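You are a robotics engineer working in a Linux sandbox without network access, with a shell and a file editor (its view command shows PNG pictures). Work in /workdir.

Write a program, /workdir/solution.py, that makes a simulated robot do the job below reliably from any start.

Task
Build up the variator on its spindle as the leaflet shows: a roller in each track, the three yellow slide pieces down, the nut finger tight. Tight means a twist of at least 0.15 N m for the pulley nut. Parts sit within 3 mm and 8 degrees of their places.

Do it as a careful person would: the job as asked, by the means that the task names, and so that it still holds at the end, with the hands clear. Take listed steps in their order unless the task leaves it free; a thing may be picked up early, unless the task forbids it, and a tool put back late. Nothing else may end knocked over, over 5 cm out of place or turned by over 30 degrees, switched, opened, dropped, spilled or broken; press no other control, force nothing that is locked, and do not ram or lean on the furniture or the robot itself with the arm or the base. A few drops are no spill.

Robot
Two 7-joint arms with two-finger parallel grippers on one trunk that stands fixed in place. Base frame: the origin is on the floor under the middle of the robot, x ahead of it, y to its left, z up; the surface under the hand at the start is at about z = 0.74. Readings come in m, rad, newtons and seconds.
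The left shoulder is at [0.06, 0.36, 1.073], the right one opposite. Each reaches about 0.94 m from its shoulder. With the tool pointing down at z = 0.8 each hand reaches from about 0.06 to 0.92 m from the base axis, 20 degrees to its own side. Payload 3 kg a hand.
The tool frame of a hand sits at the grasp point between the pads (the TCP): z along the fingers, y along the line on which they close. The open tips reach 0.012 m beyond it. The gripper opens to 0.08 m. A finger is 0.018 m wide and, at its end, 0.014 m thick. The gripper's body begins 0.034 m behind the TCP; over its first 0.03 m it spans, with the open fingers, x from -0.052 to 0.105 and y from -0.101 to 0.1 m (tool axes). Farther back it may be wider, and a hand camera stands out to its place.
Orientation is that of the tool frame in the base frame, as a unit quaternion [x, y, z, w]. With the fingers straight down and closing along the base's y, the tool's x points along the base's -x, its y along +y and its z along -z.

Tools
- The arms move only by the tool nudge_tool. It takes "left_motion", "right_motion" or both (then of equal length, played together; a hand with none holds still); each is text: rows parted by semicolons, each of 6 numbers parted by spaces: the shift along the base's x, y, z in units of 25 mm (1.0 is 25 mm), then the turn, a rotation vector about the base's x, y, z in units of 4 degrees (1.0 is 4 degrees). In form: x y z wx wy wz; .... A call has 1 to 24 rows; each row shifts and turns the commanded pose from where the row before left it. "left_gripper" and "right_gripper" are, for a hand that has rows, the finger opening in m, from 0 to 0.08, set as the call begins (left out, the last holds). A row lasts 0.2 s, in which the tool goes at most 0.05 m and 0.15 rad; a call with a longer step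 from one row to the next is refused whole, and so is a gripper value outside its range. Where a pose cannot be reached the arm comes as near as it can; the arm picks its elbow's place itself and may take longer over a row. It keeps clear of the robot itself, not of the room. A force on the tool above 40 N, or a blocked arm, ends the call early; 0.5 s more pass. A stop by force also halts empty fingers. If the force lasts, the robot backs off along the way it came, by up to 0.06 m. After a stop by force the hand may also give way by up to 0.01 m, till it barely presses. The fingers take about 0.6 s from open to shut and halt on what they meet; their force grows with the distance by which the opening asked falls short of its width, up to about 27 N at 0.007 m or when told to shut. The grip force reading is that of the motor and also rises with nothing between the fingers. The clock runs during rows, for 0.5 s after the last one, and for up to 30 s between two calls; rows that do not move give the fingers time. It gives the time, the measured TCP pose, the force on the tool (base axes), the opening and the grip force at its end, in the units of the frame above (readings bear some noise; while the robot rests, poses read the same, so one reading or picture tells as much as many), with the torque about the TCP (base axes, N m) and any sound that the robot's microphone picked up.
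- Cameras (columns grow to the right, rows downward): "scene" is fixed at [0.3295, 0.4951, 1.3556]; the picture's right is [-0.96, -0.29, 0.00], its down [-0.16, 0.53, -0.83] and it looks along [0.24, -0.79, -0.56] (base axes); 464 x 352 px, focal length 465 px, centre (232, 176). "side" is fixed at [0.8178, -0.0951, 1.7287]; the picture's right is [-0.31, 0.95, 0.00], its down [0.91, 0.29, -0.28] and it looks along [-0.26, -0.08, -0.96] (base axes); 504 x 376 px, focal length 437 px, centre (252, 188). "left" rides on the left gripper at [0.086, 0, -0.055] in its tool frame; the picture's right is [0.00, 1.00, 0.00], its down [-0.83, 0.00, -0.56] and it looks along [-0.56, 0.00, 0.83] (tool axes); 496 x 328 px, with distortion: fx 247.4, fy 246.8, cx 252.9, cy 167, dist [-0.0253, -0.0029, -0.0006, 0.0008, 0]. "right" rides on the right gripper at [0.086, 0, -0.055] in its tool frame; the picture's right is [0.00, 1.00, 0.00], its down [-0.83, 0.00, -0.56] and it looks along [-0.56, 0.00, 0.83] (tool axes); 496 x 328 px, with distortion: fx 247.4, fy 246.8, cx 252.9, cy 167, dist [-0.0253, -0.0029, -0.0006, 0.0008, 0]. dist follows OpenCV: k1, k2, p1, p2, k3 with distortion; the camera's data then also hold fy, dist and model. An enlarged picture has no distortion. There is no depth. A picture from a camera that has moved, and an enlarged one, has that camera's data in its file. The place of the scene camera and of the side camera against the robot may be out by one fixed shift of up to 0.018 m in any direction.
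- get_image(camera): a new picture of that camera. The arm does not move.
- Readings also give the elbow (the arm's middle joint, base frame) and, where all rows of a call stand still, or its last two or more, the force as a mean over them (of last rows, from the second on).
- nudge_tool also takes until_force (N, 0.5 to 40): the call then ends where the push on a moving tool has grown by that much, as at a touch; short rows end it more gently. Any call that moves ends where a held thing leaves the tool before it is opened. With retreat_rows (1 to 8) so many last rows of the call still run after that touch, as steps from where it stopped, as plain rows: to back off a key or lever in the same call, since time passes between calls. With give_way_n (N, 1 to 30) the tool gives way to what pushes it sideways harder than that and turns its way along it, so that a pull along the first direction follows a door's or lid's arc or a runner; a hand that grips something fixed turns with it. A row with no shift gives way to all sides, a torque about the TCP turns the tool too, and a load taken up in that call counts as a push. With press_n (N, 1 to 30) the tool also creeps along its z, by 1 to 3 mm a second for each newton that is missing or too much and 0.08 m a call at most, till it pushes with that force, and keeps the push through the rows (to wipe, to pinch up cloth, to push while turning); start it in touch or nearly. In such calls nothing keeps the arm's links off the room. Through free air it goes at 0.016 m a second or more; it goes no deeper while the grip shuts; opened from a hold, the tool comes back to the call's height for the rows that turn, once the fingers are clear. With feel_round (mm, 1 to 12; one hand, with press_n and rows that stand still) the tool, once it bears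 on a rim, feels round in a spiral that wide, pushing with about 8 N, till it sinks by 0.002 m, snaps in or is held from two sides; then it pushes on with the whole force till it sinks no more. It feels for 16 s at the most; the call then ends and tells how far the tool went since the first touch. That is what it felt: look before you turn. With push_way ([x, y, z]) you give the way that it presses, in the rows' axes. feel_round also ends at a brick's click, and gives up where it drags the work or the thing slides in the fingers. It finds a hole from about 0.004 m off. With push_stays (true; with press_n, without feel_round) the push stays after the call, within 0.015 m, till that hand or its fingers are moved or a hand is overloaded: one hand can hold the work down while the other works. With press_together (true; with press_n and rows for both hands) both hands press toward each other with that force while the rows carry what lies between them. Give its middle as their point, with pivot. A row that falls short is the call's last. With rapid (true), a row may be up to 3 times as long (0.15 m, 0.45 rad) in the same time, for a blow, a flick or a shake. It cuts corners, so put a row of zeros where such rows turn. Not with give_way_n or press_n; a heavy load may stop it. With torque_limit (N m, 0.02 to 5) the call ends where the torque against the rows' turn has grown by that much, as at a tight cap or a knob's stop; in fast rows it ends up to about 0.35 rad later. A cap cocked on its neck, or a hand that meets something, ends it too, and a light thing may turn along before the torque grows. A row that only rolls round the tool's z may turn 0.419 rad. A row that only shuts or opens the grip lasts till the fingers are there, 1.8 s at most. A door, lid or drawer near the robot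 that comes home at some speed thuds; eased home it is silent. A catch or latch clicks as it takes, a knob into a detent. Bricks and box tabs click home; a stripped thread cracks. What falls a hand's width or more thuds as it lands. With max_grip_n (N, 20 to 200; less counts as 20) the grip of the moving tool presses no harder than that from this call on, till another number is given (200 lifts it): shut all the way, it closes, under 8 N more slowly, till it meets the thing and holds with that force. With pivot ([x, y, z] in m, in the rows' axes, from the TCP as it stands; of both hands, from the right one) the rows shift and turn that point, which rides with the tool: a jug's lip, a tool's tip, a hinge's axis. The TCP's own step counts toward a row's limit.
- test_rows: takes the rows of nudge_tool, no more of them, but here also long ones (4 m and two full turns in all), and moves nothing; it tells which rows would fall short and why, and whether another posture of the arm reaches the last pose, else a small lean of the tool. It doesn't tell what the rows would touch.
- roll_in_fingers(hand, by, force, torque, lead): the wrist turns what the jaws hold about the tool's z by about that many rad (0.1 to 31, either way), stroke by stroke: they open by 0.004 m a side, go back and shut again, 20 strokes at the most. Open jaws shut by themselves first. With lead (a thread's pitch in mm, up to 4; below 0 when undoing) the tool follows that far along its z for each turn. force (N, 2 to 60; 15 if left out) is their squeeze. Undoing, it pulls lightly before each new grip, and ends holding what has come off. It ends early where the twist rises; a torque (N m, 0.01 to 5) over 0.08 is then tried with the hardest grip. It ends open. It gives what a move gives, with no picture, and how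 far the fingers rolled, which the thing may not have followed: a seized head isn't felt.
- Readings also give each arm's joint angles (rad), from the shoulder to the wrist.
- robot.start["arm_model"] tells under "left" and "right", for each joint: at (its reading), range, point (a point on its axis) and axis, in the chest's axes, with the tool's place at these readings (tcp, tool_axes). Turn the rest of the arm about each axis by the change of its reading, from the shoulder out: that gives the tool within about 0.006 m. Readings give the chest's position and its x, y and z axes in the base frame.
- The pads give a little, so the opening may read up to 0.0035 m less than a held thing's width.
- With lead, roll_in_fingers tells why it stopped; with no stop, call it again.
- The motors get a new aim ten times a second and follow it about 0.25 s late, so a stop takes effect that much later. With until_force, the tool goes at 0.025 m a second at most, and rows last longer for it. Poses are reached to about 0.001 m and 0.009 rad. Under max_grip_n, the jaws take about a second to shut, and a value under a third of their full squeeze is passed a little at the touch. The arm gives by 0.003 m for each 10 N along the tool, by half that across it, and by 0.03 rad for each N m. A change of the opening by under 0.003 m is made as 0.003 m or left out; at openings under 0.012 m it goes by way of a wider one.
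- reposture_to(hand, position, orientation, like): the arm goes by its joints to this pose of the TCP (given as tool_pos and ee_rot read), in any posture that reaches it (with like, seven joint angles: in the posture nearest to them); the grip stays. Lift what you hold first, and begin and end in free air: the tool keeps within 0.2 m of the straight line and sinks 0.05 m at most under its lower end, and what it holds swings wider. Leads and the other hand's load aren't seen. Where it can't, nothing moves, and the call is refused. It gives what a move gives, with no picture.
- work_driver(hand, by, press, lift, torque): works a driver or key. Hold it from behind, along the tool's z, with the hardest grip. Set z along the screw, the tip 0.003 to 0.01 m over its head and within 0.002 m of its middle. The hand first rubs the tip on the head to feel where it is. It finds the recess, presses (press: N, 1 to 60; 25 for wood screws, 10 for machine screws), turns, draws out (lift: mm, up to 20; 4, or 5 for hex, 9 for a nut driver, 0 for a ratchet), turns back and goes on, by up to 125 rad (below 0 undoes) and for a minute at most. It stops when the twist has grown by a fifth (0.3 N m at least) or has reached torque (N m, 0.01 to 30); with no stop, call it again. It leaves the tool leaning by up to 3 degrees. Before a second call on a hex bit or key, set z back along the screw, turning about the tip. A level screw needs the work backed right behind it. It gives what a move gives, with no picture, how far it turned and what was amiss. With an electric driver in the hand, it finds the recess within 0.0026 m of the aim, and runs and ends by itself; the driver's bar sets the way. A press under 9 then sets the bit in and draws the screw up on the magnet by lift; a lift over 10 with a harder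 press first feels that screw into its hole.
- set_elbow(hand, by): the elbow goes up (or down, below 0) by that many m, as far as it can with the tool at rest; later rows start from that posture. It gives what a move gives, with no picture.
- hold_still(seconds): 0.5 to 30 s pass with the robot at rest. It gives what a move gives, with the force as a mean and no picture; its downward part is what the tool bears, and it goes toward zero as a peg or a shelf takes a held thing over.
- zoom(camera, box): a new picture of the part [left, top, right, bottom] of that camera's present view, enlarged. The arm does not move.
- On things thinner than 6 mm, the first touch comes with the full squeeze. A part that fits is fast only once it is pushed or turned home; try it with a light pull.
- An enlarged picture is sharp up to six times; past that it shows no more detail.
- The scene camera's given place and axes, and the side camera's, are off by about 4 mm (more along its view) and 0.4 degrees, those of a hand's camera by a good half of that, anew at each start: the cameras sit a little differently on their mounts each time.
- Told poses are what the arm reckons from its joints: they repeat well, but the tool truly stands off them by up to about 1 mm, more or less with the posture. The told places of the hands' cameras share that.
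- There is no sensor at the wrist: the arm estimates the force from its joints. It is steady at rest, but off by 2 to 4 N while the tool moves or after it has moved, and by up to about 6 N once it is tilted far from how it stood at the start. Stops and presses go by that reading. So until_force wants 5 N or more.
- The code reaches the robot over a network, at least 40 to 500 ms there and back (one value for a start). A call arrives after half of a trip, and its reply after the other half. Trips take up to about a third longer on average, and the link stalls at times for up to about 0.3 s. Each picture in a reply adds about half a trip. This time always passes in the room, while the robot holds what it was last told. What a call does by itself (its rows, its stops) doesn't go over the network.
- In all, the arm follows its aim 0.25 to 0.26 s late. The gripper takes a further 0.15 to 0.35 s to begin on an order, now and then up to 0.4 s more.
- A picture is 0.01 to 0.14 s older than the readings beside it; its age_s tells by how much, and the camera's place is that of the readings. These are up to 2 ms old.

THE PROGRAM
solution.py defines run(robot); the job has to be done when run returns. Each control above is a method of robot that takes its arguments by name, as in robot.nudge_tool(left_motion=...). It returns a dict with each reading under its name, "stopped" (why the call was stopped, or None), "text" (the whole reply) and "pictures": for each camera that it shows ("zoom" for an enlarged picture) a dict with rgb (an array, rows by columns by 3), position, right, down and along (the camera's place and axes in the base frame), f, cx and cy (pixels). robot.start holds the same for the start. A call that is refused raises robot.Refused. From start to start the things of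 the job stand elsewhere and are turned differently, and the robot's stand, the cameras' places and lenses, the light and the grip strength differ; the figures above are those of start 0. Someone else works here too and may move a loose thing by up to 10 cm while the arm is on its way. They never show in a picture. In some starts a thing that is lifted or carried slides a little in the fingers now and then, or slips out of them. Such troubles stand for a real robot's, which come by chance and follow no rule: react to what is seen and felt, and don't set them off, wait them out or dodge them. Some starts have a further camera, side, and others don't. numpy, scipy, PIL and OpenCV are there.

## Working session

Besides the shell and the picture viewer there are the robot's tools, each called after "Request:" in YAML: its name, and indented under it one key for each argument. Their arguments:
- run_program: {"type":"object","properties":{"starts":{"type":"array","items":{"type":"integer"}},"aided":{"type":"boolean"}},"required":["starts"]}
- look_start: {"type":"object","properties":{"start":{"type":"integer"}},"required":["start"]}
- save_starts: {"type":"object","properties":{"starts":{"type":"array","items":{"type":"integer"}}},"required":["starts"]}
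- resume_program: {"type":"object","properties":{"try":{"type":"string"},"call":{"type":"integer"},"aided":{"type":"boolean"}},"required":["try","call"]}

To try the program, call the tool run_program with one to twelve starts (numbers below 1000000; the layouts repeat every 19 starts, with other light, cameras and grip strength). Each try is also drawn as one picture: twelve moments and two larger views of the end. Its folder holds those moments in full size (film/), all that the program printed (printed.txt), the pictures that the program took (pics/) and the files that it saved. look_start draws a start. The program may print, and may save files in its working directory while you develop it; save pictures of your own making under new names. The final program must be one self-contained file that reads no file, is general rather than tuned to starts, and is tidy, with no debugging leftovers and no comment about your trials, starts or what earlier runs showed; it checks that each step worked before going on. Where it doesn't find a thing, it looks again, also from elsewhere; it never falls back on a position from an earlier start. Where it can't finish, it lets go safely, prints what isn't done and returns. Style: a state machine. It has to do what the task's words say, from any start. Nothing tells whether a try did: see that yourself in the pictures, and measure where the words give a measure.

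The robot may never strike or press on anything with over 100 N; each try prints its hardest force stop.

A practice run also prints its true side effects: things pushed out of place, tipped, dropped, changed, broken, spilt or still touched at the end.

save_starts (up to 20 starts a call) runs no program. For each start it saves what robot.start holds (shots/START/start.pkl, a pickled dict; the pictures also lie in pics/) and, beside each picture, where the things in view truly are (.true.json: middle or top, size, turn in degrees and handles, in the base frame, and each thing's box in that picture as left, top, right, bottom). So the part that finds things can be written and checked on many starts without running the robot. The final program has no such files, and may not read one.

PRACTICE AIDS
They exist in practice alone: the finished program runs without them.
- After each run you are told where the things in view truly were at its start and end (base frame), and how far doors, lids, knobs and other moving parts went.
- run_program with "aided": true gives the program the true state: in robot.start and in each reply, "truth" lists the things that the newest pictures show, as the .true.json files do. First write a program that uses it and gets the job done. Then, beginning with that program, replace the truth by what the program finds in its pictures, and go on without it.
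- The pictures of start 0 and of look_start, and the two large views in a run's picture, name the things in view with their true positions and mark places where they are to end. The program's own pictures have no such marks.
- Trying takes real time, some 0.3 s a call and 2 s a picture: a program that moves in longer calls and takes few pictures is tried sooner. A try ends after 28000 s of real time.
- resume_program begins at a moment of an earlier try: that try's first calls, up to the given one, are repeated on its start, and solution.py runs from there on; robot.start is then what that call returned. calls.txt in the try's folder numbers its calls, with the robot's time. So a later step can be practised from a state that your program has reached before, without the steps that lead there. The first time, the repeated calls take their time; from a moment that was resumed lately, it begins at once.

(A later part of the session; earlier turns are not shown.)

View /tmp/m.png

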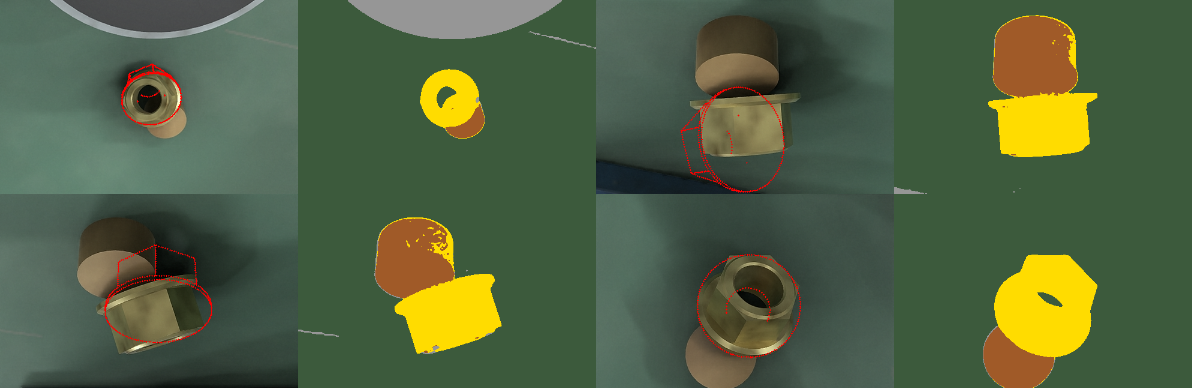

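```bash
cd /workdir/dev; ls; wc -l p*.py; cat build.sh; cat p2_shapes.py
```

```text
build.sh
c1.py
c2.py
cal.py
cal2.py
dbg.py
dv.py
e1.py
e10.py
e2.py
e3.py
e4.py
e5.py
e6.py
e7.py
e8.py
e9.py
ed.py
ev.sh
ev2.sh
final_042.py
lg.sh
lib0.py
m1.py
m2.py
m3.py
m4.py
m5.py
mont.py
o1.py
o10.py
o11.py
o12.py
o13.py
o2.py
o3.py
o4.py
o5.py
o6.py
o7.py
o8.py
o9.py
off.py
old
old5
old6
p1_geometry.py
p2_shapes.py
p3_seeing.py
p4_arm.py
p5_bench.py
p6_planner.py
p7_job.py
rs.py
stress.py
t1.py
t2.py
t3.py
vis.py
x1.py
x2.py
x3.py
   227 p1_geometry.py
   241 p2_shapes.py
   281 p3_seeing.py
   189 p4_arm.py
   272 p5_bench.py
   246 p6_planner.py
   561 p7_job.py
  2017 total
#!/bin/bash
cd /workdir/dev
cat p1_geometry.py p2_shapes.py p3_seeing.py p4_arm.py p5_bench.py p6_planner.py p7_job.py $@ > ../solution.py
python3 -c "import runpy; runpy.run_path('../solution.py')"; rm -f log.txt trace.txt fits.pkl


# ---------------------------------------------------------------- the shapes of the things, in mm

def fixture_solids():
    profile = [(0, 19.5), (55, 19.5), (55, 22.5), (7, 31.5), (7, 71.5), (6, 74.5), (6, 89.5), (4.55, 91.5), (0, 91.5)]
    return [lathe(profile, 96), block(-49.7, 49.7, -49.7, 49.7, 0, 11.3)]


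def boss_solids():
    return [lathe([(7.3, 0.85), (8.15, 0), (9.8, 0), (11.1, 1.3), (11.1, 28.8), (9.8, 30.1), (8.15, 30.1),
                   (7.3, 29.25), (7.3, 0.85)])]


def rib_solids():
    rib = capped([rectangle(43, 53, -2, 2, 12.5), rectangle(43, 53, -2, 2, 38), rectangle(44, 53, -1, 1, 40)])
    return [spun(rib, angle) for angle in (0, 120, 240)]


def sheave_solids():
    """The guide ribs stand at 0, 120 and 240 degrees, the roller tracks at 30 degrees from them."""
    solids = [lathe([(11.3, 0), (16, 0), (55, 10.5), (55, 30.2), (51.9, 30.2), (51.9, 11.5), (16, 11.5), (16, 28.2),
                     (15.4, 28.8), (11.3, 28.8), (11.3, 0)], 72)]
    ramp = capped([[(31, y, 11.5), (51.5, y, 11.5), (51.5, y, 29)] for y in (-7.6, 7.6)])
    for angle in range(30, 390, 60):
        solids += [spun(solid, angle) for solid in
                   (block(16, 51, 7.6, 8.9, 11.5, 22.3), block(16, 51, -8.9, -7.6, 11.5, 22.3), ramp)]
    return solids + rib_solids()


def roller_solids():
    """The axis lies along y, through the origin."""
    tube = lathe([(3.5, -7.1), (8.35, -7.1), (9.15, -6.3), (9.15, 6.3), (8.35, 7.1), (3.5, 7.1), (3.5, -7.1)], 40)
    return [carry(pose(turn=(90 * DEG, 0, 0)), tube)]


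def plate_solids():
    """The notches lie at 0, 120 and 240 degrees."""
    side = np.arcsin(6.5 / 51)
    third = [(38.7, -6.5, 0), (38.7, 6.5, 0)]
    third += [(51 * np.cos(a), 51 * np.sin(a), 0) for a in np.linspace(side, 120 * DEG - side, 24)]
    hub = [(14 * np.cos(a), 14 * np.sin(a), 0) for a in np.r_[-30, 30, np.linspace(31, 89, 24)] * DEG]
    outline, inner = (np.concatenate([spun(points, angle) for angle in (0, 120, 240)]) for points in (third, hub))
    up = 3 * UP
    return [np.array([inner, outline, outline + up, inner + up]),
            lathe([(15, 2), (15, 3), (15, 13.5), (14.5, 14), (7.8, 14), (7.3, 13.5), (7.3, 0)])]


def slide_solids():
    """The slot opens toward +x."""
    solids = [block(-7, -2.1, -8, 8, 6.3, 15),
              capped([rectangle(-4, -2.1, -4.8, 4.8, 0), rectangle(-5.4, -2.1, -6.1, 6.1, 2),
                      rectangle(-5.4, -2.1, -6.1, 6.1, 6.3)])]
    for k in (1, -1):
        solids += [block(-2.1, 6.5, 2.4 * k, 8 * k, 6.3, 15),
                   capped([rectangle(-2.1, 6.5, 3.1 * k, 4.8 * k, 0), rectangle(-2.1, 6.5, 2.4 * k, 6.1 * k, 2),
                           rectangle(-2.1, 6.5, 2.4 * k, 6.1 * k, 6.3)])]
    return solids


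def washer_solids():
    return [lathe([(6.3, 0), (14, 0), (14, 3), (6.3, 3), (6.3, 0)])]


def nut_solids():
    """Two of the flats face +y and -y."""
    corner = 19 / np.sqrt(3)
    return [lathe([(6, 0), (13, 0), (13, 1.2), (11.8, 2.1), (6, 2.1)]),
            np.array([ring(9, 2, 6), ring(corner, 2.1, 6), ring(corner, 12.4, 6), ring(9, 12.4, 6)]),
            lathe([(9.4, 12.4), (8.9, 13), (6, 13), (6, 0)])]


def pad_solids():
    """One fingertip in the tool's axes, its face at y = 0."""
    return [capped([rectangle(-8.8, 8.8, y0, y1, -7), rectangle(-8.8, 8.8, y0, y1, 8.1),
                    rectangle(-4.5, 4.5, y0, y1, 11)])
            for y0, y1 in ((0, 9.3), (9.3, 14.3))]


def shank_solids():
    return [capped([rectangle(-9, 9, 8, 16, -7), rectangle(-11, 11, 19, 29, -25), rectangle(-11, 11, 12, 29, -38)])]


def palm_solids():
    return [block(-22, 22, -104, 104, -60, -34), block(-32, 32, -104, 104, -105, -60),
            block(-54, -28, -19, 19, -86, -44), block(74, 114, -16, 16, -88, -48), block(32, 74, -12, 12, -100, -64)]


def wrist_solids():
    return [lathe([(0, -270), (58, -270), (58, -105), (0, -105)], 16)]


FIXTURE = Shape(fixture_solids(), 1.6)
RIBS = Shape(rib_solids(), 0.8)
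FINGER = Shape([solid * (1.04, 1.02, 1.04) - (0, 0.2, 0) for solid in pad_solids() + shank_solids()], 2)
PALM = Shape(palm_solids(), 5)
TIP = 12.5 * MM
TIP_SKIN = Shape(pad_solids(), 2).skin(3.5) + (0, 0, TIP - 11 * MM)
FINGER_SKIN = np.concatenate([TIP_SKIN, Shape(shank_solids() + [block(-9, 9, 0, 14, -34, -7)], 2).skin(5)])
ARM_SKIN = np.concatenate([PALM.skin(7), Shape(wrist_solids(), 5).skin(30)])
FIXTURE_HULL = Hull(tube(0, 7, 0, 92), tube(0, 25, 0, 31.5), tube(0, 40, 19.5, 28), tube(0, 55, 19.5, 25),
                    brick(-50, 50, -50, 50, 0, 11.3),
                    *(brick(52, 64, -6, 6, 0, 16, angle) for angle in range(45, 360, 90)))
SHEAVE_HULL = Hull(tube(0, 55, 0, 11.5), tube(0, 16, 0, 29), tube(52, 55, 0, 30.2),
                   *(brick(16, 51, -8.9, 8.9, 0, 22.3, angle) for angle in range(30, 360, 60)),
                   *(brick(45, 51, -7.6, 7.6, 0, 29, angle) for angle in range(30, 360, 60)),
                   *(brick(43, 53, -2, 2, 0, 40, angle) for angle in range(0, 360, 120)))
VARIATOR_HULL = Hull(tube(0, 55, 19.5, 73))


def both_fingers(points, gap):
    side = points + (0, gap / 2, 0)
    return np.concatenate([side, side * (1, -1, 1)])


# ---------------------------------------------------------------- the kinds of parts

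DOWN = pose(turn=(0, np.pi, 0))
MAT, GREY, GREEN, GOLD, WOOD, UNSEEN = range(6)
X, Y, Z = np.eye(3)
ALL_ROUND = ring(1, 0, 24)
Grip = namedtuple('Grip', 'centre axes width bite least', defaults=[1])


def pointing_down(position, yaw=0.0, pitch=0.0):
    """A tool pose; at yaw 0 the camera is on the robot's side, and a positive pitch lifts it."""
    return upright(*position, yaw) @ DOWN @ pose(turn=(0, pitch, 0))


@dataclass(eq=False)
class Kind:
    """What is known of one kind of part. Lengths are in mm and angles in degrees.

    grips: where the pads can take it, along which lines, and how far the tips go past that place,
        as a rule and at the least; it is fitted with the first one.
    seat: the radius and the height of its place, from the foot of the fixture.
    entry, drop: how far above its place it begins to engage, and from how far it may be let go.
    period: the turn after which it looks the same; spin: the axis about which it is round.
    fallen: the directions that point up when it has fallen over.
    lean: how far it may lean on a rest; tipping: the tilt from which it still drops upright.
    """
    name: str
    shape: Shape
    hull: Hull
    grips: list
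    seat: tuple
    entry: float
    drop: float
    count: int = 1
    period: float = 0
    spin: np.ndarray = None
    fallen: tuple = ()
    lean: float = 0
    tipping: float = 5

    def __post_init__(self):
        self.skin = self.shape.skin(5)

    def up(self, T):
        """The direction in it that points up when it is ready to be fitted."""
        if self.spin is Y:
            return unit(UP - T[..., 2:3, 1] * T[..., :3, 1] + 1e-6 * T[..., :3, 2])
        return T[..., :3, 2] * (np.where(T[..., 2:3, 2] < 0, -1, 1) if self.spin is Z else 1)

    def askew(self, T):
        return np.arccos(np.clip(self.up(T)[..., 2], -1, 1))

    def twist(self, T, seat):
        """By how much it is turned away from a seat that takes it one way only."""
        x, y, _ = T[:3, 1] @ seat[:3, :3]
        return abs(wrapped(np.arctan2(x, y), self.period * DEG)) if self in (ROLLER, PLATE, SLIDE) else 0.0

    def plainest(self, T):
        """Among the poses in which a round part looks the same, the one with a level axis across it."""
        if self.spin is None:
            return T
        axis = T[:3, 1] if self.spin is Y else self.up(T)
        level = unit(np.cross(axis + 1e-6 * X, UP))
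        axes = [level, axis, np.cross(level, axis)] if self.spin is Y else [np.cross(level, axis), level, axis]
        return frame(carry(T, self.shape.middle), axes) @ pose(-self.shape.middle)

    def standing(self, T, level):
        """The pose moved up or down till the part bears on this level."""
        return raised(T, level - carry(T, self.shape.corners)[:, 2].min())

    def turned(self, T, turn):
        middle = carry(T, self.shape.middle)
        return pose(middle, turn) @ pose(-middle) @ T

    def at_rest(self, T, level):
        """The nearest pose in which it lies still on this level."""
        ups = [self.up(T)] + [T[:3, :3] @ spun(unit(way), turn)
                              for way in self.fallen for turn in range(0, 360, self.period or 360)]
        return self.standing(self.turned(T, turn_onto(max(ups, key=lambda up: up[2]), UP)), level)

    def ways_to_lie(self, point, level):
        """Rough poses about a point, for all the ways in which it may lie on this level."""
        ready = [upright(0, 0, 0, yaw * DEG) for yaw in np.arange(0, self.period or 1, 12)]
        poses = ready + [pose(turn=self.lean * DEG * axis) @ T for T in ready for axis in ring(1, 0, 8) if self.lean]
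        poses += [pose(turn=yaw * DEG * UP) @ pose(turn=turn_onto(unit(way), UP))
                  for way in self.fallen for yaw in (np.arange(0, 360, 15) if way is not self.spin else [0])]
        return [self.standing(pose(point - carry(T, self.shape.middle)) @ T, level) for T in poses]


BOSS = Kind('boss', Shape(boss_solids(), 0.8, GREY, 0.25), Hull(tube(0, 11, 0, 30)),
            [Grip((0, 0, 25), ALL_ROUND, 22, 5.5), Grip((0, 0, 5), [Y, -Y], 22, 5.5)],
            seat=(0, 30.2), entry=62, drop=8, spin=Z, fallen=(X,), tipping=23)
SHEAVE = Kind('sliding sheave', Shape(sheave_solids(), 1.5, GREY, 0.6), SHEAVE_HULL,
              [Grip((0, 0, 26.5), ALL_ROUND, 32, 3)], seat=(0, 30), entry=62, drop=4, period=120, lean=14)
ROLLER = Kind('roller', Shape(roller_solids(), 0.6, GREEN, 0.9),
              Hull(tube(0, 9.15, -7.1, 7.1, pose(turn=90 * DEG * X))),
              [Grip((-2.3, 0, 0), [Y, -Y], 14, -2), Grip((0, 0, 0), [Y, -Y], 14, 4, -4.5),
               Grip((0, 0, 0), [X, -X], 18, 4), Grip((0, 0, 0), ALL_ROUND[:, (0, 2, 1)], 18, 3, -3)],
              seat=(28, 50), entry=14, drop=9.5, count=6, period=180, spin=Y, fallen=(Y, -Y), tipping=25)
PLATE = Kind('ramp plate', Shape(plate_solids(), 1.2, GREY, 0.7), Hull(tube(0, 51, 0, 2), tube(0, 15, 0, 14)),
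             [Grip((0, 0, 10), ALL_ROUND, 30, 4)], seat=(0, 60.2), entry=32, drop=3, period=120, lean=7)
SLIDE = Kind('slide piece', Shape(slide_solids(), 0.6, GOLD, 0.9), Hull(brick(-7, 6.5, -8, 8, 0, 15)),
             [Grip((0, 0, 11.5), [Y, -Y], 16, 3.5), Grip((-0.25, 0, 11.5), [X, -X], 13.5, 3.5),
              Grip((0, 0, 7.5), [Z, -Z], 15, 4)],
             seat=(44.9, 57), entry=14, drop=2.5, count=3, period=360, fallen=(X, -X, Y, -Y, -Z), tipping=23)
WASHER = Kind('washer', Shape(washer_solids(), 0.6, GREY, 0.6), Hull(tube(0, 14, 0, 3)),
              [Grip((0, 0, 1.5), ALL_ROUND, 28, 4, 0.5)], seat=(0, 74), entry=18, drop=8, spin=Z, lean=28, tipping=30)
NUT = Kind('nut', Shape(nut_solids(), 0.6, GOLD, 0.65), Hull(tube(0, 11, 0, 13), tube(0, 13, 0, 2)),
           [Grip((0, 0, 7.5), ALL_ROUND[2::4], 19, 3.5), Grip((0, 0, 1), ALL_ROUND, 26, 4, 2)],
           seat=(0, 77), entry=15, drop=10.5, period=60, fallen=(-Z, (0, 0.96, -0.28)), tipping=48)
STEPS = [BOSS, SHEAVE, ROLLER, PLATE, SLIDE, WASHER, NUT]


@dataclass(eq=False)
class Part:
    kind: Kind
    pose: np.ndarray
    seated: bool = False
    on_table: bool = True
    score: float = 1.0
    missed: list = field(default_factory=list)
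    rechecks: int = 0

    @property
    def middle(self):
        return carry(self.pose, self.kind.shape.middle)
```

```bash
cd /workdir/dev; cat p1_geometry.py p3_seeing.py
```

```text
"""Builds up a variator on its spindle with the right arm.

The hand camera is calibrated on the spindle, every part is found by matching its shape to the
edges in enlarged pictures, and a state machine takes the parts through the leaflet's steps:
boss, sliding sheave, six rollers, ramp plate, three slide pieces, washer, nut.
"""
import itertools
from collections import namedtuple
from dataclasses import dataclass, field
from functools import cached_property

import cv2
import numpy as np
from scipy.spatial.transform import Rotation

MM = 0.001
DEG = np.pi / 180
UP = np.array([0.0, 0.0, 1.0])


# ---------------------------------------------------------------- geometry

def unit(v):
    v = np.asarray(v, float)
    return v / np.maximum(np.linalg.norm(v, axis=-1, keepdims=True), 1e-12)


def pose(position=(0, 0, 0), turn=(0, 0, 0)):
    """A 4 x 4 pose, or a stack of them, from positions and rotation vectors."""
    position, turn = np.broadcast_arrays(np.asarray(position, float), np.asarray(turn, float))
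    T = np.tile(np.eye(4), position.shape[:-1] + (1, 1))
    T[..., :3, :3] = Rotation.from_rotvec(np.array(turn)).as_matrix()
    T[..., :3, 3] = position
    return T


def frame(position, axes):
    """A pose from a position and its three axes."""
    return pose(position, Rotation.from_matrix(np.array(axes, float).T).as_rotvec())


def upright(x, y, z, yaw=0.0):
    return pose((x, y, z), (0, 0, yaw))


def inverse(T):
    return np.linalg.inv(T)


def carry(T, points):
    shift = T[:3, 3] if T.ndim == 2 else T[:, None, :3, 3]
    return np.asarray(points) @ np.swapaxes(T[..., :3, :3], -1, -2) + shift


def stepped(T, step):
    """T shifted by step[:3] and turned about its own origin by step[3:], in the outer axes."""
    moved = pose(T[:3, 3] + step[:3], step[3:])
    moved[:3, :3] = moved[:3, :3] @ T[:3, :3]
    return moved


def wrapped(angle, period=2 * np.pi):
    return (angle + period / 2) % period - period / 2


def yaw_of(T):
    return np.arctan2(T[..., 1, 0] - T[..., 0, 1], T[..., 0, 0] + T[..., 1, 1])


def tilt_of(T):
    return np.arccos(np.clip(T[..., 2, 2], -1, 1))


def difference(T, U):
    """The step that takes T to U."""
    turn = Rotation.from_matrix(U[..., :3, :3] @ np.swapaxes(T[..., :3, :3], -1, -2)).as_rotvec()
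    return np.concatenate([U[..., :3, 3] - T[..., :3, 3], turn], axis=-1)


def apart(T, U):
    return np.linalg.norm(U[..., :3, 3] - T[..., :3, 3], axis=-1)


def turn_onto(a, b):
    """The least turn that takes the direction a to b, as a rotation vector."""
    axis = np.cross(a, b) + (1e-9, 0, 0)
    return unit(axis) * np.arctan2(np.linalg.norm(axis), np.dot(a, b))


def raised(T, height):
    return pose(np.multiply.outer(height, UP)) @ T


def backed(T, distance):
    return T @ pose(np.multiply.outer(-distance, UP))


def ring(radius, z, count=48):
    a = np.arange(count) * 2 * np.pi / count
    return np.c_[radius * np.cos(a), radius * np.sin(a), np.full(count, float(z))]


def lathe(profile, count=48):
    return np.array([ring(r, z, count) for r, z in profile])


def capped(rings):
    rings = np.array(rings, float)
    ends = [np.broadcast_to(r.mean(0), r.shape)[None] for r in (rings[0], rings[-1])]
    return np.concatenate([ends[0], rings, ends[1]])


def rectangle(x0, x1, y0, y1, z):
    return [(x0, y0, z), (x1, y0, z), (x1, y1, z), (x0, y1, z)]


def block(x0, x1, y0, y1, z0, z1):
    return capped([rectangle(x0, x1, y0, y1, z0), rectangle(x0, x1, y0, y1, z1)])


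def spun(solid, degrees):
    return carry(upright(0, 0, 0, np.radians(degrees)), solid)


class Shape:
    """A body made of lofts (stacks of rings, in mm), with the edges that a camera can see of it.

    Its paint, if it has one, shows on at least the share of it that cover gives.
    """

    def __init__(self, solids, spacing, paint=None, cover=1.0):
        ends, normals, triangles = [], [], []
        for solid in solids:
            a = np.asarray(solid, float) * MM
            b = np.roll(a, -1, 1)
            n = unit(np.cross(b[1:] - a[:-1], a[1:] - b[:-1]))
            ends += [np.stack([a[1:-1], b[1:-1]], 2), np.stack([a[:-1], a[1:]], 2)]
            normals += [np.stack([n[:-1], n[1:]], 2), np.stack([np.roll(n, 1, 1), n], 2)]
            triangles += [np.stack([a[:-1], b[:-1], b[1:]], 2), np.stack([a[:-1], b[1:], a[1:]], 2)]
        ends = np.concatenate([e.reshape(-1, 2, 3) for e in ends])
        normals = np.concatenate([n.reshape(-1, 2, 3) for n in normals])
        triangles = np.concatenate([t.reshape(-1, 3, 3) for t in triangles])
        area = np.linalg.norm(np.cross(triangles[:, 1] - triangles[:, 0], triangles[:, 2] - triangles[:, 0]), axis=1)
        self.triangles = triangles[area > 1e-11]
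        self.corners = np.unique(self.triangles.reshape(-1, 3).round(6), axis=0)
        self.middle = (self.corners.min(0) + self.corners.max(0)) / 2
        self.radius = np.linalg.norm(self.corners - self.middle, axis=1).max()
        run = ends[:, 1] - ends[:, 0]
        length = np.linalg.norm(run, axis=1)
        bend = np.sum(normals[:, 0] * normals[:, 1], axis=1)
        real = (length > 1e-5) & (bend < 0.9999) & (np.linalg.norm(normals, axis=2).min(1) > 0.5)
        counts = np.where(real, np.maximum(1, np.round(length / (spacing * MM))), 0).astype(int)
        edge = np.repeat(np.arange(len(ends)), counts)
        share = (np.arange(len(edge)) - np.repeat(np.cumsum(counts) - counts, counts) + 0.5) / counts[edge]
        self.points = ends[edge, 0] + run[edge] * share[:, None]
        self.tangents = unit(run[edge])
        self.normals = normals[edge]
        self.crease = bend[edge] < 0.9
        self.paint, self.cover = paint, cover
        self.inside = None if paint is None else self.middle + 0.85 * (self.skin(5) - self.middle)

    def skin(self, spacing):
        """Points all over the surface, about spacing (mm) apart."""
        points = [self.corners]
        for triangle in self.triangles:
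            count = int(2 * np.ptp(triangle, axis=0).max() / (spacing * MM)) + 1
            u, v = np.triu_indices(count + 1)
            points.append(np.c_[u, v - u, count - v] @ triangle / count)
        points = np.concatenate(points)
        return points[np.unique(np.round(points / (spacing * MM)), axis=0, return_index=True)[1]]

    def edges(self, T, eye):
        """Indices of the edge points that the body itself does not hide from the eye."""
        facing = np.einsum('ijk,ik->ij', self.normals, self.points - carry(inverse(T), eye))
        index = np.flatnonzero((facing[:, 0] * facing[:, 1] < 0) | self.crease)
        return index[~self.hides(T, eye, carry(T, self.points[index]))]

    def hides(self, T, eye, points):
        """Which of the points lie behind the body, seen from the eye."""
        to_body = inverse(T)
        eye = carry(to_body, eye)
        rays = carry(to_body, points) - eye
        near = np.linalg.norm(np.cross(unit(rays), self.middle - eye), axis=1) < self.radius
        hidden = np.zeros(len(rays), bool)
        if near.any():
            hidden[near] = self.depth(eye, rays[near]) < 0.997
        return hidden

    def depth(self, eye, rays):
        """How far along each ray, in its own lengths, the body is first met."""
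        a, b, c = (self.triangles - eye).transpose(1, 0, 2)
        sides = [np.cross(a, b), np.cross(b, c), np.cross(c, a)]
        volume = np.sum(a * sides[1], axis=1)
        u, v, w = [rays.astype(np.float32) @ (s * np.sign(volume)[:, None]).T.astype(np.float32) for s in sides]
        ray, face = np.nonzero((u > 0) & (v > 0) & (w > 0))
        depth = np.full(len(rays), np.inf)
        np.minimum.at(depth, ray, np.abs(volume[face]) / (u[ray, face] + v[ray, face] + w[ray, face]))
        return depth


def tube(inner, outer, bottom, top, place=np.eye(4)):
    return place @ pose((bottom + top) / 2 * MM * UP), (top - bottom) / 2 * MM * UP, inner * MM, outer * MM


def brick(x0, x1, y0, y1, z0, z1, degrees=0):
    low, high = np.array([(x0, y0, z0), (x1, y1, z1)]) * MM
    return pose(turn=degrees * DEG * UP) @ pose((low + high) / 2), (high - low) / 2, 0, 0


class Hull:
    """Tubes and bricks that enclose a thing."""

    def __init__(self, *pieces):
        self.pieces = [(np.float32(inverse(place)), np.float32(half), inner, outer)
                       for place, half, inner, outer in pieces]
        corners = [carry(place, np.array(list(itertools.product((-1, 1), repeat=3))) * (half + (outer, outer, 0)))
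                   for place, half, _, outer in pieces]
        self.corners = np.concatenate(corners)

    def distance(self, points):
        """How far each point, given in the thing's own axes, is from it."""
        least = np.inf
        for to_piece, half, inner, outer in self.pieces:
            x, y, z = np.maximum(np.abs(carry(to_piece, points)) - half, 0).T
            radius = np.hypot(x, y)
            least = np.minimum(least, np.hypot(np.maximum(np.maximum(radius - outer, inner - radius), 0), z))
        return least


# ---------------------------------------------------------------- seeing

Fit = namedtuple('Fit', 'pose score')
HEADINGS = 8
SURE = 0.28
BEYOND_DOUBT = 0.4
PLAIN = 0.45
TINTS = [(MAT, (0, 0)), (GREY, (-0.18, -0.12)), (GREEN, (0.42, 0.28)), (GOLD, (-0.35, 0.72)), (GOLD, (-0.24, 0.26)),
         (WOOD, (-0.40, 0.18))]


class View:
    """A picture with the pose of its camera."""

    def __init__(self, picture, mount_error, mat_tint=None):
        self.rgb = np.asarray(picture['rgb'])
        self.height, self.width = self.rgb.shape[:2]
        self.told = frame(picture['position'], [picture['right'], picture['down'], picture['along']])
        self.focal = np.array([picture['f'], picture.get('fy', picture['f'])], float)
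        self.centre = np.array([picture['cx'], picture['cy']], float) - 0.5
        self.dist = np.array(picture.get('dist', np.zeros(5)), float)
        exposure = 100 / max(np.median(self.rgb), 30)
        even_grain = 16 * np.sqrt(self.rgb.astype(np.float32) * np.float32(exposure) + 6)
        self.smooth = cv2.GaussianBlur(even_grain, (0, 0), 0.9)
        self.grain = float(np.median(np.linalg.norm(self.smooth[1:] - self.smooth[:-1], axis=2)))
        self.mat_tint = mat_tint
        self.screens = []
        self.correct(mount_error)

    def correct(self, mount_error):
        self.T = self.told @ mount_error
        self.eye = self.T[:3, 3]

    def project(self, points):
        p = (np.asarray(points, float) - self.eye) @ self.T[:3, :3]
        z = np.maximum(p[..., 2], 1e-3)
        x, y = p[..., 0] / z, p[..., 1] / z
        if self.dist.any():
            k1, k2, p1, p2, k3 = self.dist[:5]
            r2 = np.minimum(x * x + y * y, 2.5)
            gain = 1 + r2 * (k1 + r2 * (k2 + r2 * k3))
            x, y = (x * gain + 2 * p1 * x * y + p2 * (r2 + 2 * x * x),
                    y * gain + 2 * p2 * x * y + p1 * (r2 + 2 * y * y))
        return np.stack([x, y], -1) * self.focal + self.centre

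    def rays(self, pixels):
        xy = (np.asarray(pixels, float).reshape(-1, 2) - self.centre) / self.focal
        if self.dist.any():
            xy = cv2.undistortPoints(xy[:, None], np.eye(3), self.dist)[:, 0]
        return np.c_[xy, np.ones(len(xy))] @ self.T[:3, :3].T

    def on_level(self, pixels, z):
        rays = self.rays(pixels)
        return self.eye + rays * ((z - self.eye[2]) / rays[:, 2])[:, None]

    def pixels_per_m(self, point):
        return self.focal[0] / ((point - self.eye) @ self.T[:3, 2])

    def inside(self, pixels, margin=2):
        return np.all((pixels >= margin) & (pixels <= np.array([self.width, self.height]) - 1 - margin), axis=-1)

    @staticmethod
    def sample(image, pixels):
        grid = np.asarray(pixels, np.float32)
        return cv2.remap(image, grid[..., 0], grid[..., 1], cv2.INTER_LINEAR, borderMode=cv2.BORDER_REPLICATE)

    def tint(self):
        """The colour without its brightness: the logarithms of green over red and of green over blue."""
        light = np.log(cv2.GaussianBlur(self.rgb.astype(np.float32), (0, 0), 1.2) + 8)
        return light[..., 1:2] - light[..., ::2]

    @cached_property
    def paints(self):
        """For each pixel, the paint whose tint is nearest, given how the mat looks in this light."""
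        names, tints = zip(*TINTS)
        misses = self.tint()[:, :, None] - np.float32(np.add(tints, self.mat_tint))
        return np.uint8(names)[np.argmin(np.sum(misses ** 2, axis=3), axis=2)]

    def trust(self, slope):
        """From 0 to 1: how surely a slope of the picture's colour is an edge."""
        excess = np.maximum(slope - self.grain - 0.3, 0)
        return excess / (excess + 2.0)

    def shows(self, points):
        """Which of the points are in the picture and behind none of its screens."""
        shown = self.inside(self.project(points), 3)
        for shape, place in self.screens:
            shown[shown] = ~shape.hides(place, self.eye, points[shown])
        return shown

    def outline(self, shape, T):
        """The shape's edge points in sight: their places, their pixels and their normals in the picture."""
        index = shape.edges(T, self.eye)
        index = index[self.shows(carry(T, shape.points[index]))]
        points = carry(T, shape.points[index])
        pixels = self.project(points)
        along = unit(self.project(points + 1e-4 * shape.tangents[index] @ T[:3, :3].T) - pixels)
        return points, pixels, np.c_[-along[:, 1], along[:, 0]]

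    def share_in_sight(self, shape, T):
        return np.mean(self.shows(carry(T, shape.points[shape.edges(T, self.eye)])))

    def drawn_toward(self, shape, T, expected, most):
        """T moved along the line of sight, on which one picture says little, toward the pose that was expected."""
        middle = carry(T, shape.middle)
        ray = unit(middle - self.eye)
        return pose(ray * np.clip((carry(expected, shape.middle) - middle) @ ray, -most, most)) @ T

    def lined_up(self, shape, T, point):
        """T shifted on its level till the middle of the shape is in line with a point."""
        middle = carry(T, shape.middle)
        return pose(self.on_level(self.project(point), middle[2])[0] - middle) @ T

    def find_edges(self, pixels, normal, reach):
        """Along each normal: the offset to the picture's edge, and the trust in that edge."""
        if not len(pixels):
            return np.zeros(0), np.zeros(0)
        along = np.c_[normal[:, 1], -normal[:, 0]]
        steps = np.arange(-reach - 1.5, reach + 1.6, 0.5)
        line = pixels[:, None] + steps[None, :, None] * normal[:, None]
        profile = sum(self.sample(self.smooth, line + k * along[:, None]) for k in (-2, -1, 0, 1, 2)) / 5
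        slope = np.linalg.norm(profile[:, 2:] - profile[:, :-2], axis=2)
        left, mid, right = slope[:, :-2], slope[:, 1:-1], slope[:, 2:]
        offsets = steps[2:-2]
        merit = np.where((mid >= left) & (mid > right), self.trust(mid), 0)
        best = np.argmax(merit * np.exp(-0.5 * (offsets / reach) ** 2), axis=1)
        pick = np.arange(len(best)), best
        fine = 0.25 * (left[pick] - right[pick]) / np.minimum(left[pick] - 2 * mid[pick] + right[pick], -1e-6)
        return offsets[best] + np.clip(fine, -0.5, 0.5), merit[pick]

    @cached_property
    def headings(self):
        """Half-size maps of the evidence for an edge, one for each direction of its normal."""
        gx, gy = (cv2.Sobel(self.smooth, cv2.CV_32F, *order) / 8 for order in ((1, 0), (0, 1)))
        maps = []
        for angle in np.arange(HEADINGS) * np.pi / HEADINGS:
            c, s = np.float32(np.cos(angle)), np.float32(np.sin(angle))
            across, along = np.linalg.norm(gx * c + gy * s, axis=2), np.linalg.norm(gy * c - gx * s, axis=2)
            evidence = self.trust(across) * across ** 2 / (across ** 2 + 4 * along ** 2 + 1e-6)
            maps.append(cv2.GaussianBlur(evidence, (0, 0), 1.5)[::2, ::2])
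        return np.array(maps)

    def painted(self, shape, T):
        """From 0 to 1: how fully the picture has the shape's paint where the pose puts it."""
        if shape.paint is None:
            return 1.0
        points = carry(T, shape.inside[::1 + len(shape.inside) // 200])
        columns, rows = np.round(self.project(points[self.shows(points)])).astype(int).T
        return min(1.0, np.sum(self.paints[rows, columns] == shape.paint) / max(len(rows), 8) / shape.cover)


def slide_over(view, shape, T, radius):
    """The best match among all level shifts of a pose up to radius."""
    _, pixels, normal = view.outline(shape, T)
    if len(pixels) < 20:
        return Fit(T, 0.0)
    keep = slice(None, None, 1 + len(pixels) // 250)
    heading = np.round(np.arctan2(normal[keep, 1], normal[keep, 0]) / np.pi * HEADINGS).astype(int) % HEADINGS
    middle = carry(T, shape.middle)
    span = int(radius * view.pixels_per_m(middle) / 2) + 1
    padded = np.pad(view.headings, ((0, 0), (span, span + 1), (span, span + 1)))
    total = np.zeros((2 * span + 1, 2 * span + 1), np.float32)
    for k, (u, v) in zip(heading, np.round(pixels[keep] / 2).astype(int)):
        total += padded[k, v:v + 2 * span + 1, u:u + 2 * span + 1]
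    row, column = np.unravel_index(np.argmax(total), total.shape)
    moved = view.on_level(view.project(middle) + 2 * (np.array([column, row]) - span), middle[2])[0]
    T = pose(moved - middle) @ T
    return Fit(T, float(total[row, column]) / len(heading) * view.painted(shape, T))


def robust_step(jacobian, residual, weight, scale, prior, offset):
    """A least-squares step that lets stray edges go and keeps near the prior (given as inverse spreads)."""
    step = np.zeros(jacobian.shape[1])
    for _ in range(5):
        w = weight / (1 + ((residual - jacobian @ step) / scale) ** 2) / scale ** 2
        step = np.linalg.solve(jacobian.T @ (jacobian * w[:, None]) + prior.T @ prior,
                               jacobian.T @ (w * residual) - prior.T @ prior @ offset)
    return step


def edge_terms(view, shape, T, reach, pivot):
    """How the shape's edges miss the picture's, and how a shift and a turn about pivot would move them."""
    points, pixels, normal = view.outline(shape, T)
    offset, trust = view.find_edges(pixels, normal, reach)
    gradient = np.stack([np.sum((view.project(points + 1e-5 * axis) - pixels) * normal, axis=1) / 1e-5
                         for axis in np.eye(3)], axis=1)
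    jacobian = np.c_[gradient, np.cross(points - pivot, gradient)]
    return jacobian, offset, trust * min(1, 80 / max(len(points), 1))


def agreement(view, shape, T):
    """From 0 to 1: how well the picture shows the shape's edges and paint where they should be."""
    _, pixels, normal = view.outline(shape, T)
    if len(pixels) < 20:
        return 0.0
    offset, trust = view.find_edges(pixels, normal, 3)
    width = max(0.9, 0.16 * MM * view.pixels_per_m(T[:3, 3]))
    return float(np.mean(trust * np.exp(-0.5 * (offset / width) ** 2))) * view.painted(shape, T)


def refine(views, shape, T, slack, axes=np.eye(3), spin=None):
    """Fits the shape's edges to the pictures; slack gives the spreads (mm, degrees) of the start pose in axes."""
    spread = np.array(slack, float) * (MM, MM, MM, DEG, DEG, DEG)
    prior = np.kron(np.eye(2), axes.T) / spread[:, None]
    if spin is not None:
        prior = np.vstack([prior, np.r_[0, 0, 0, T[:3, :3] @ spin] / (0.01 * DEG)])
    total = np.zeros(6)
    for reach in (10, 7, 5, 4, 3, 2):
        pivot = carry(T, shape.middle)
        terms = [edge_terms(view, shape, T, reach, pivot) for view in views]
        jacobian, offset, weight = (np.concatenate(column) for column in zip(*terms))
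        step = robust_step(jacobian, offset, weight, reach / 4, prior, total)
        total += step
        T = pose(pivot + step[:3], step[3:]) @ pose(-pivot) @ T
    return Fit(T, float(np.mean([agreement(view, shape, T) for view in views])))


def best_fit(view, shape, poses, radius, slack, axes=np.eye(3), spin=None, tries=3):
    """Slides each pose over the picture and refines the most promising ones."""
    rough = sorted((slide_over(view, shape, T, radius) for T in poses), key=lambda fit: -fit.score)
    fits = [refine([view], shape, fit.pose, slack, axes, spin) for fit in rough[:tries]]
    return max(fits, key=lambda fit: fit.score)


FREE = (6, 6, 6, 10, 10, 10)
LEVEL = (6, 6, 0.01, 0.01, 0.01, 10)
TURNING = (0.01, 0.01, 0.01, 0.01, 0.01, 3)


def recognise(view, kind, point, level, table, radius, known=()):
    """The best fit of a kind of part about a point, and whether it lies plainly on the table."""
    rough = sorted((slide_over(view, kind.shape, T, radius) for T in kind.ways_to_lie(point, level) + list(known)),
                   key=lambda fit: -fit.score)
    tries = rough[:6 if kind.fallen or kind.lean else 3]
    if all(kind.askew(fit.pose) > 40 * DEG for fit in tries):
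        tries.append(next(fit for fit in rough if kind.askew(fit.pose) < 40 * DEG))
    results = []
    for fit in tries:
        fit = refine([view], kind.shape, fit.pose, FREE, spin=kind.spin)
        middle = carry(fit.pose, kind.shape.middle)
        distance, lying = np.linalg.norm(middle - view.eye), kind.at_rest(fit.pose, table)
        if table - carry(fit.pose, kind.shape.corners)[:, 2].min() > 0.025 * distance:
            fit = Fit(view.lined_up(kind.shape, kind.standing(fit.pose, table), middle), 0.7 * fit.score)
        results.append((fit, False))
        if abs(middle[2] - carry(lying, kind.shape.middle)[2]) < 0.04 * distance:
            lying = view.lined_up(kind.shape, lying, middle)
            results.append((refine([view], kind.shape, lying, LEVEL, spin=kind.spin), True))
    return max(results, key=lambda result: result[0].score * (1.2 if result[1] else 1))


def calibrate(views, fixture):
    """The fixture's pose and the hand camera's true seat, but for a height that is common to both."""
    prior = np.diag(1 / np.array([4 * MM] * 3 + [0.5 * DEG] * 3 + [20 * MM] * 3 + [5 * DEG]))
    total, mount_error = np.zeros(10), np.eye(4)
    for reach in (24, 16, 10, 6, 4, 3, 2, 2):
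        rows = []
        for view in views:
            view.correct(mount_error)
            jacobian, offset, weight = edge_terms(view, FIXTURE, fixture, reach, view.eye)
            by_yaw = jacobian[:, 5] + np.cross(view.eye - fixture[:3, 3], jacobian[:, :3])[:, 2]
            by_mount = -jacobian @ np.kron(np.eye(2), view.T[:3, :3])
            rows.append((np.c_[by_mount, jacobian[:, :3], by_yaw], offset, weight))
        jacobian, offset, weight = (np.concatenate(column) for column in zip(*rows))
        step = robust_step(jacobian, offset, weight, reach / 4, prior, total)
        total += step
        mount_error = mount_error @ pose(step[:3], step[3:6])
        fixture = stepped(fixture, np.r_[step[6:9], 0, 0, step[9]])
    return Fit(fixture, min(agreement(view, FIXTURE, fixture) for view in views)), mount_error


def camera_lift(view, gap):
    """How far the camera has to be raised for the black pads to end where the picture shows, or None."""
    ends = np.array([(side * 8.8, y, z) for side, z in ((1, 8.1), (-1, -7)) for y in range(2, 9)]) * MM
    lifts = np.arange(-20, 20, 0.1) * MM
    tools = raised(view.tool, -lifts)
    outside, inside = (view.sample(view.smooth, view.project(carry(tools, both_fingers(points, gap))))
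                       for points in (ends * (1.025, 1, 1.025), ends * (0.975, 1, 0.975)))
    contrast = np.mean(outside - inside, axis=(1, 2))
    return lifts[np.argmax(contrast)] if contrast.max() > 20 else None
```

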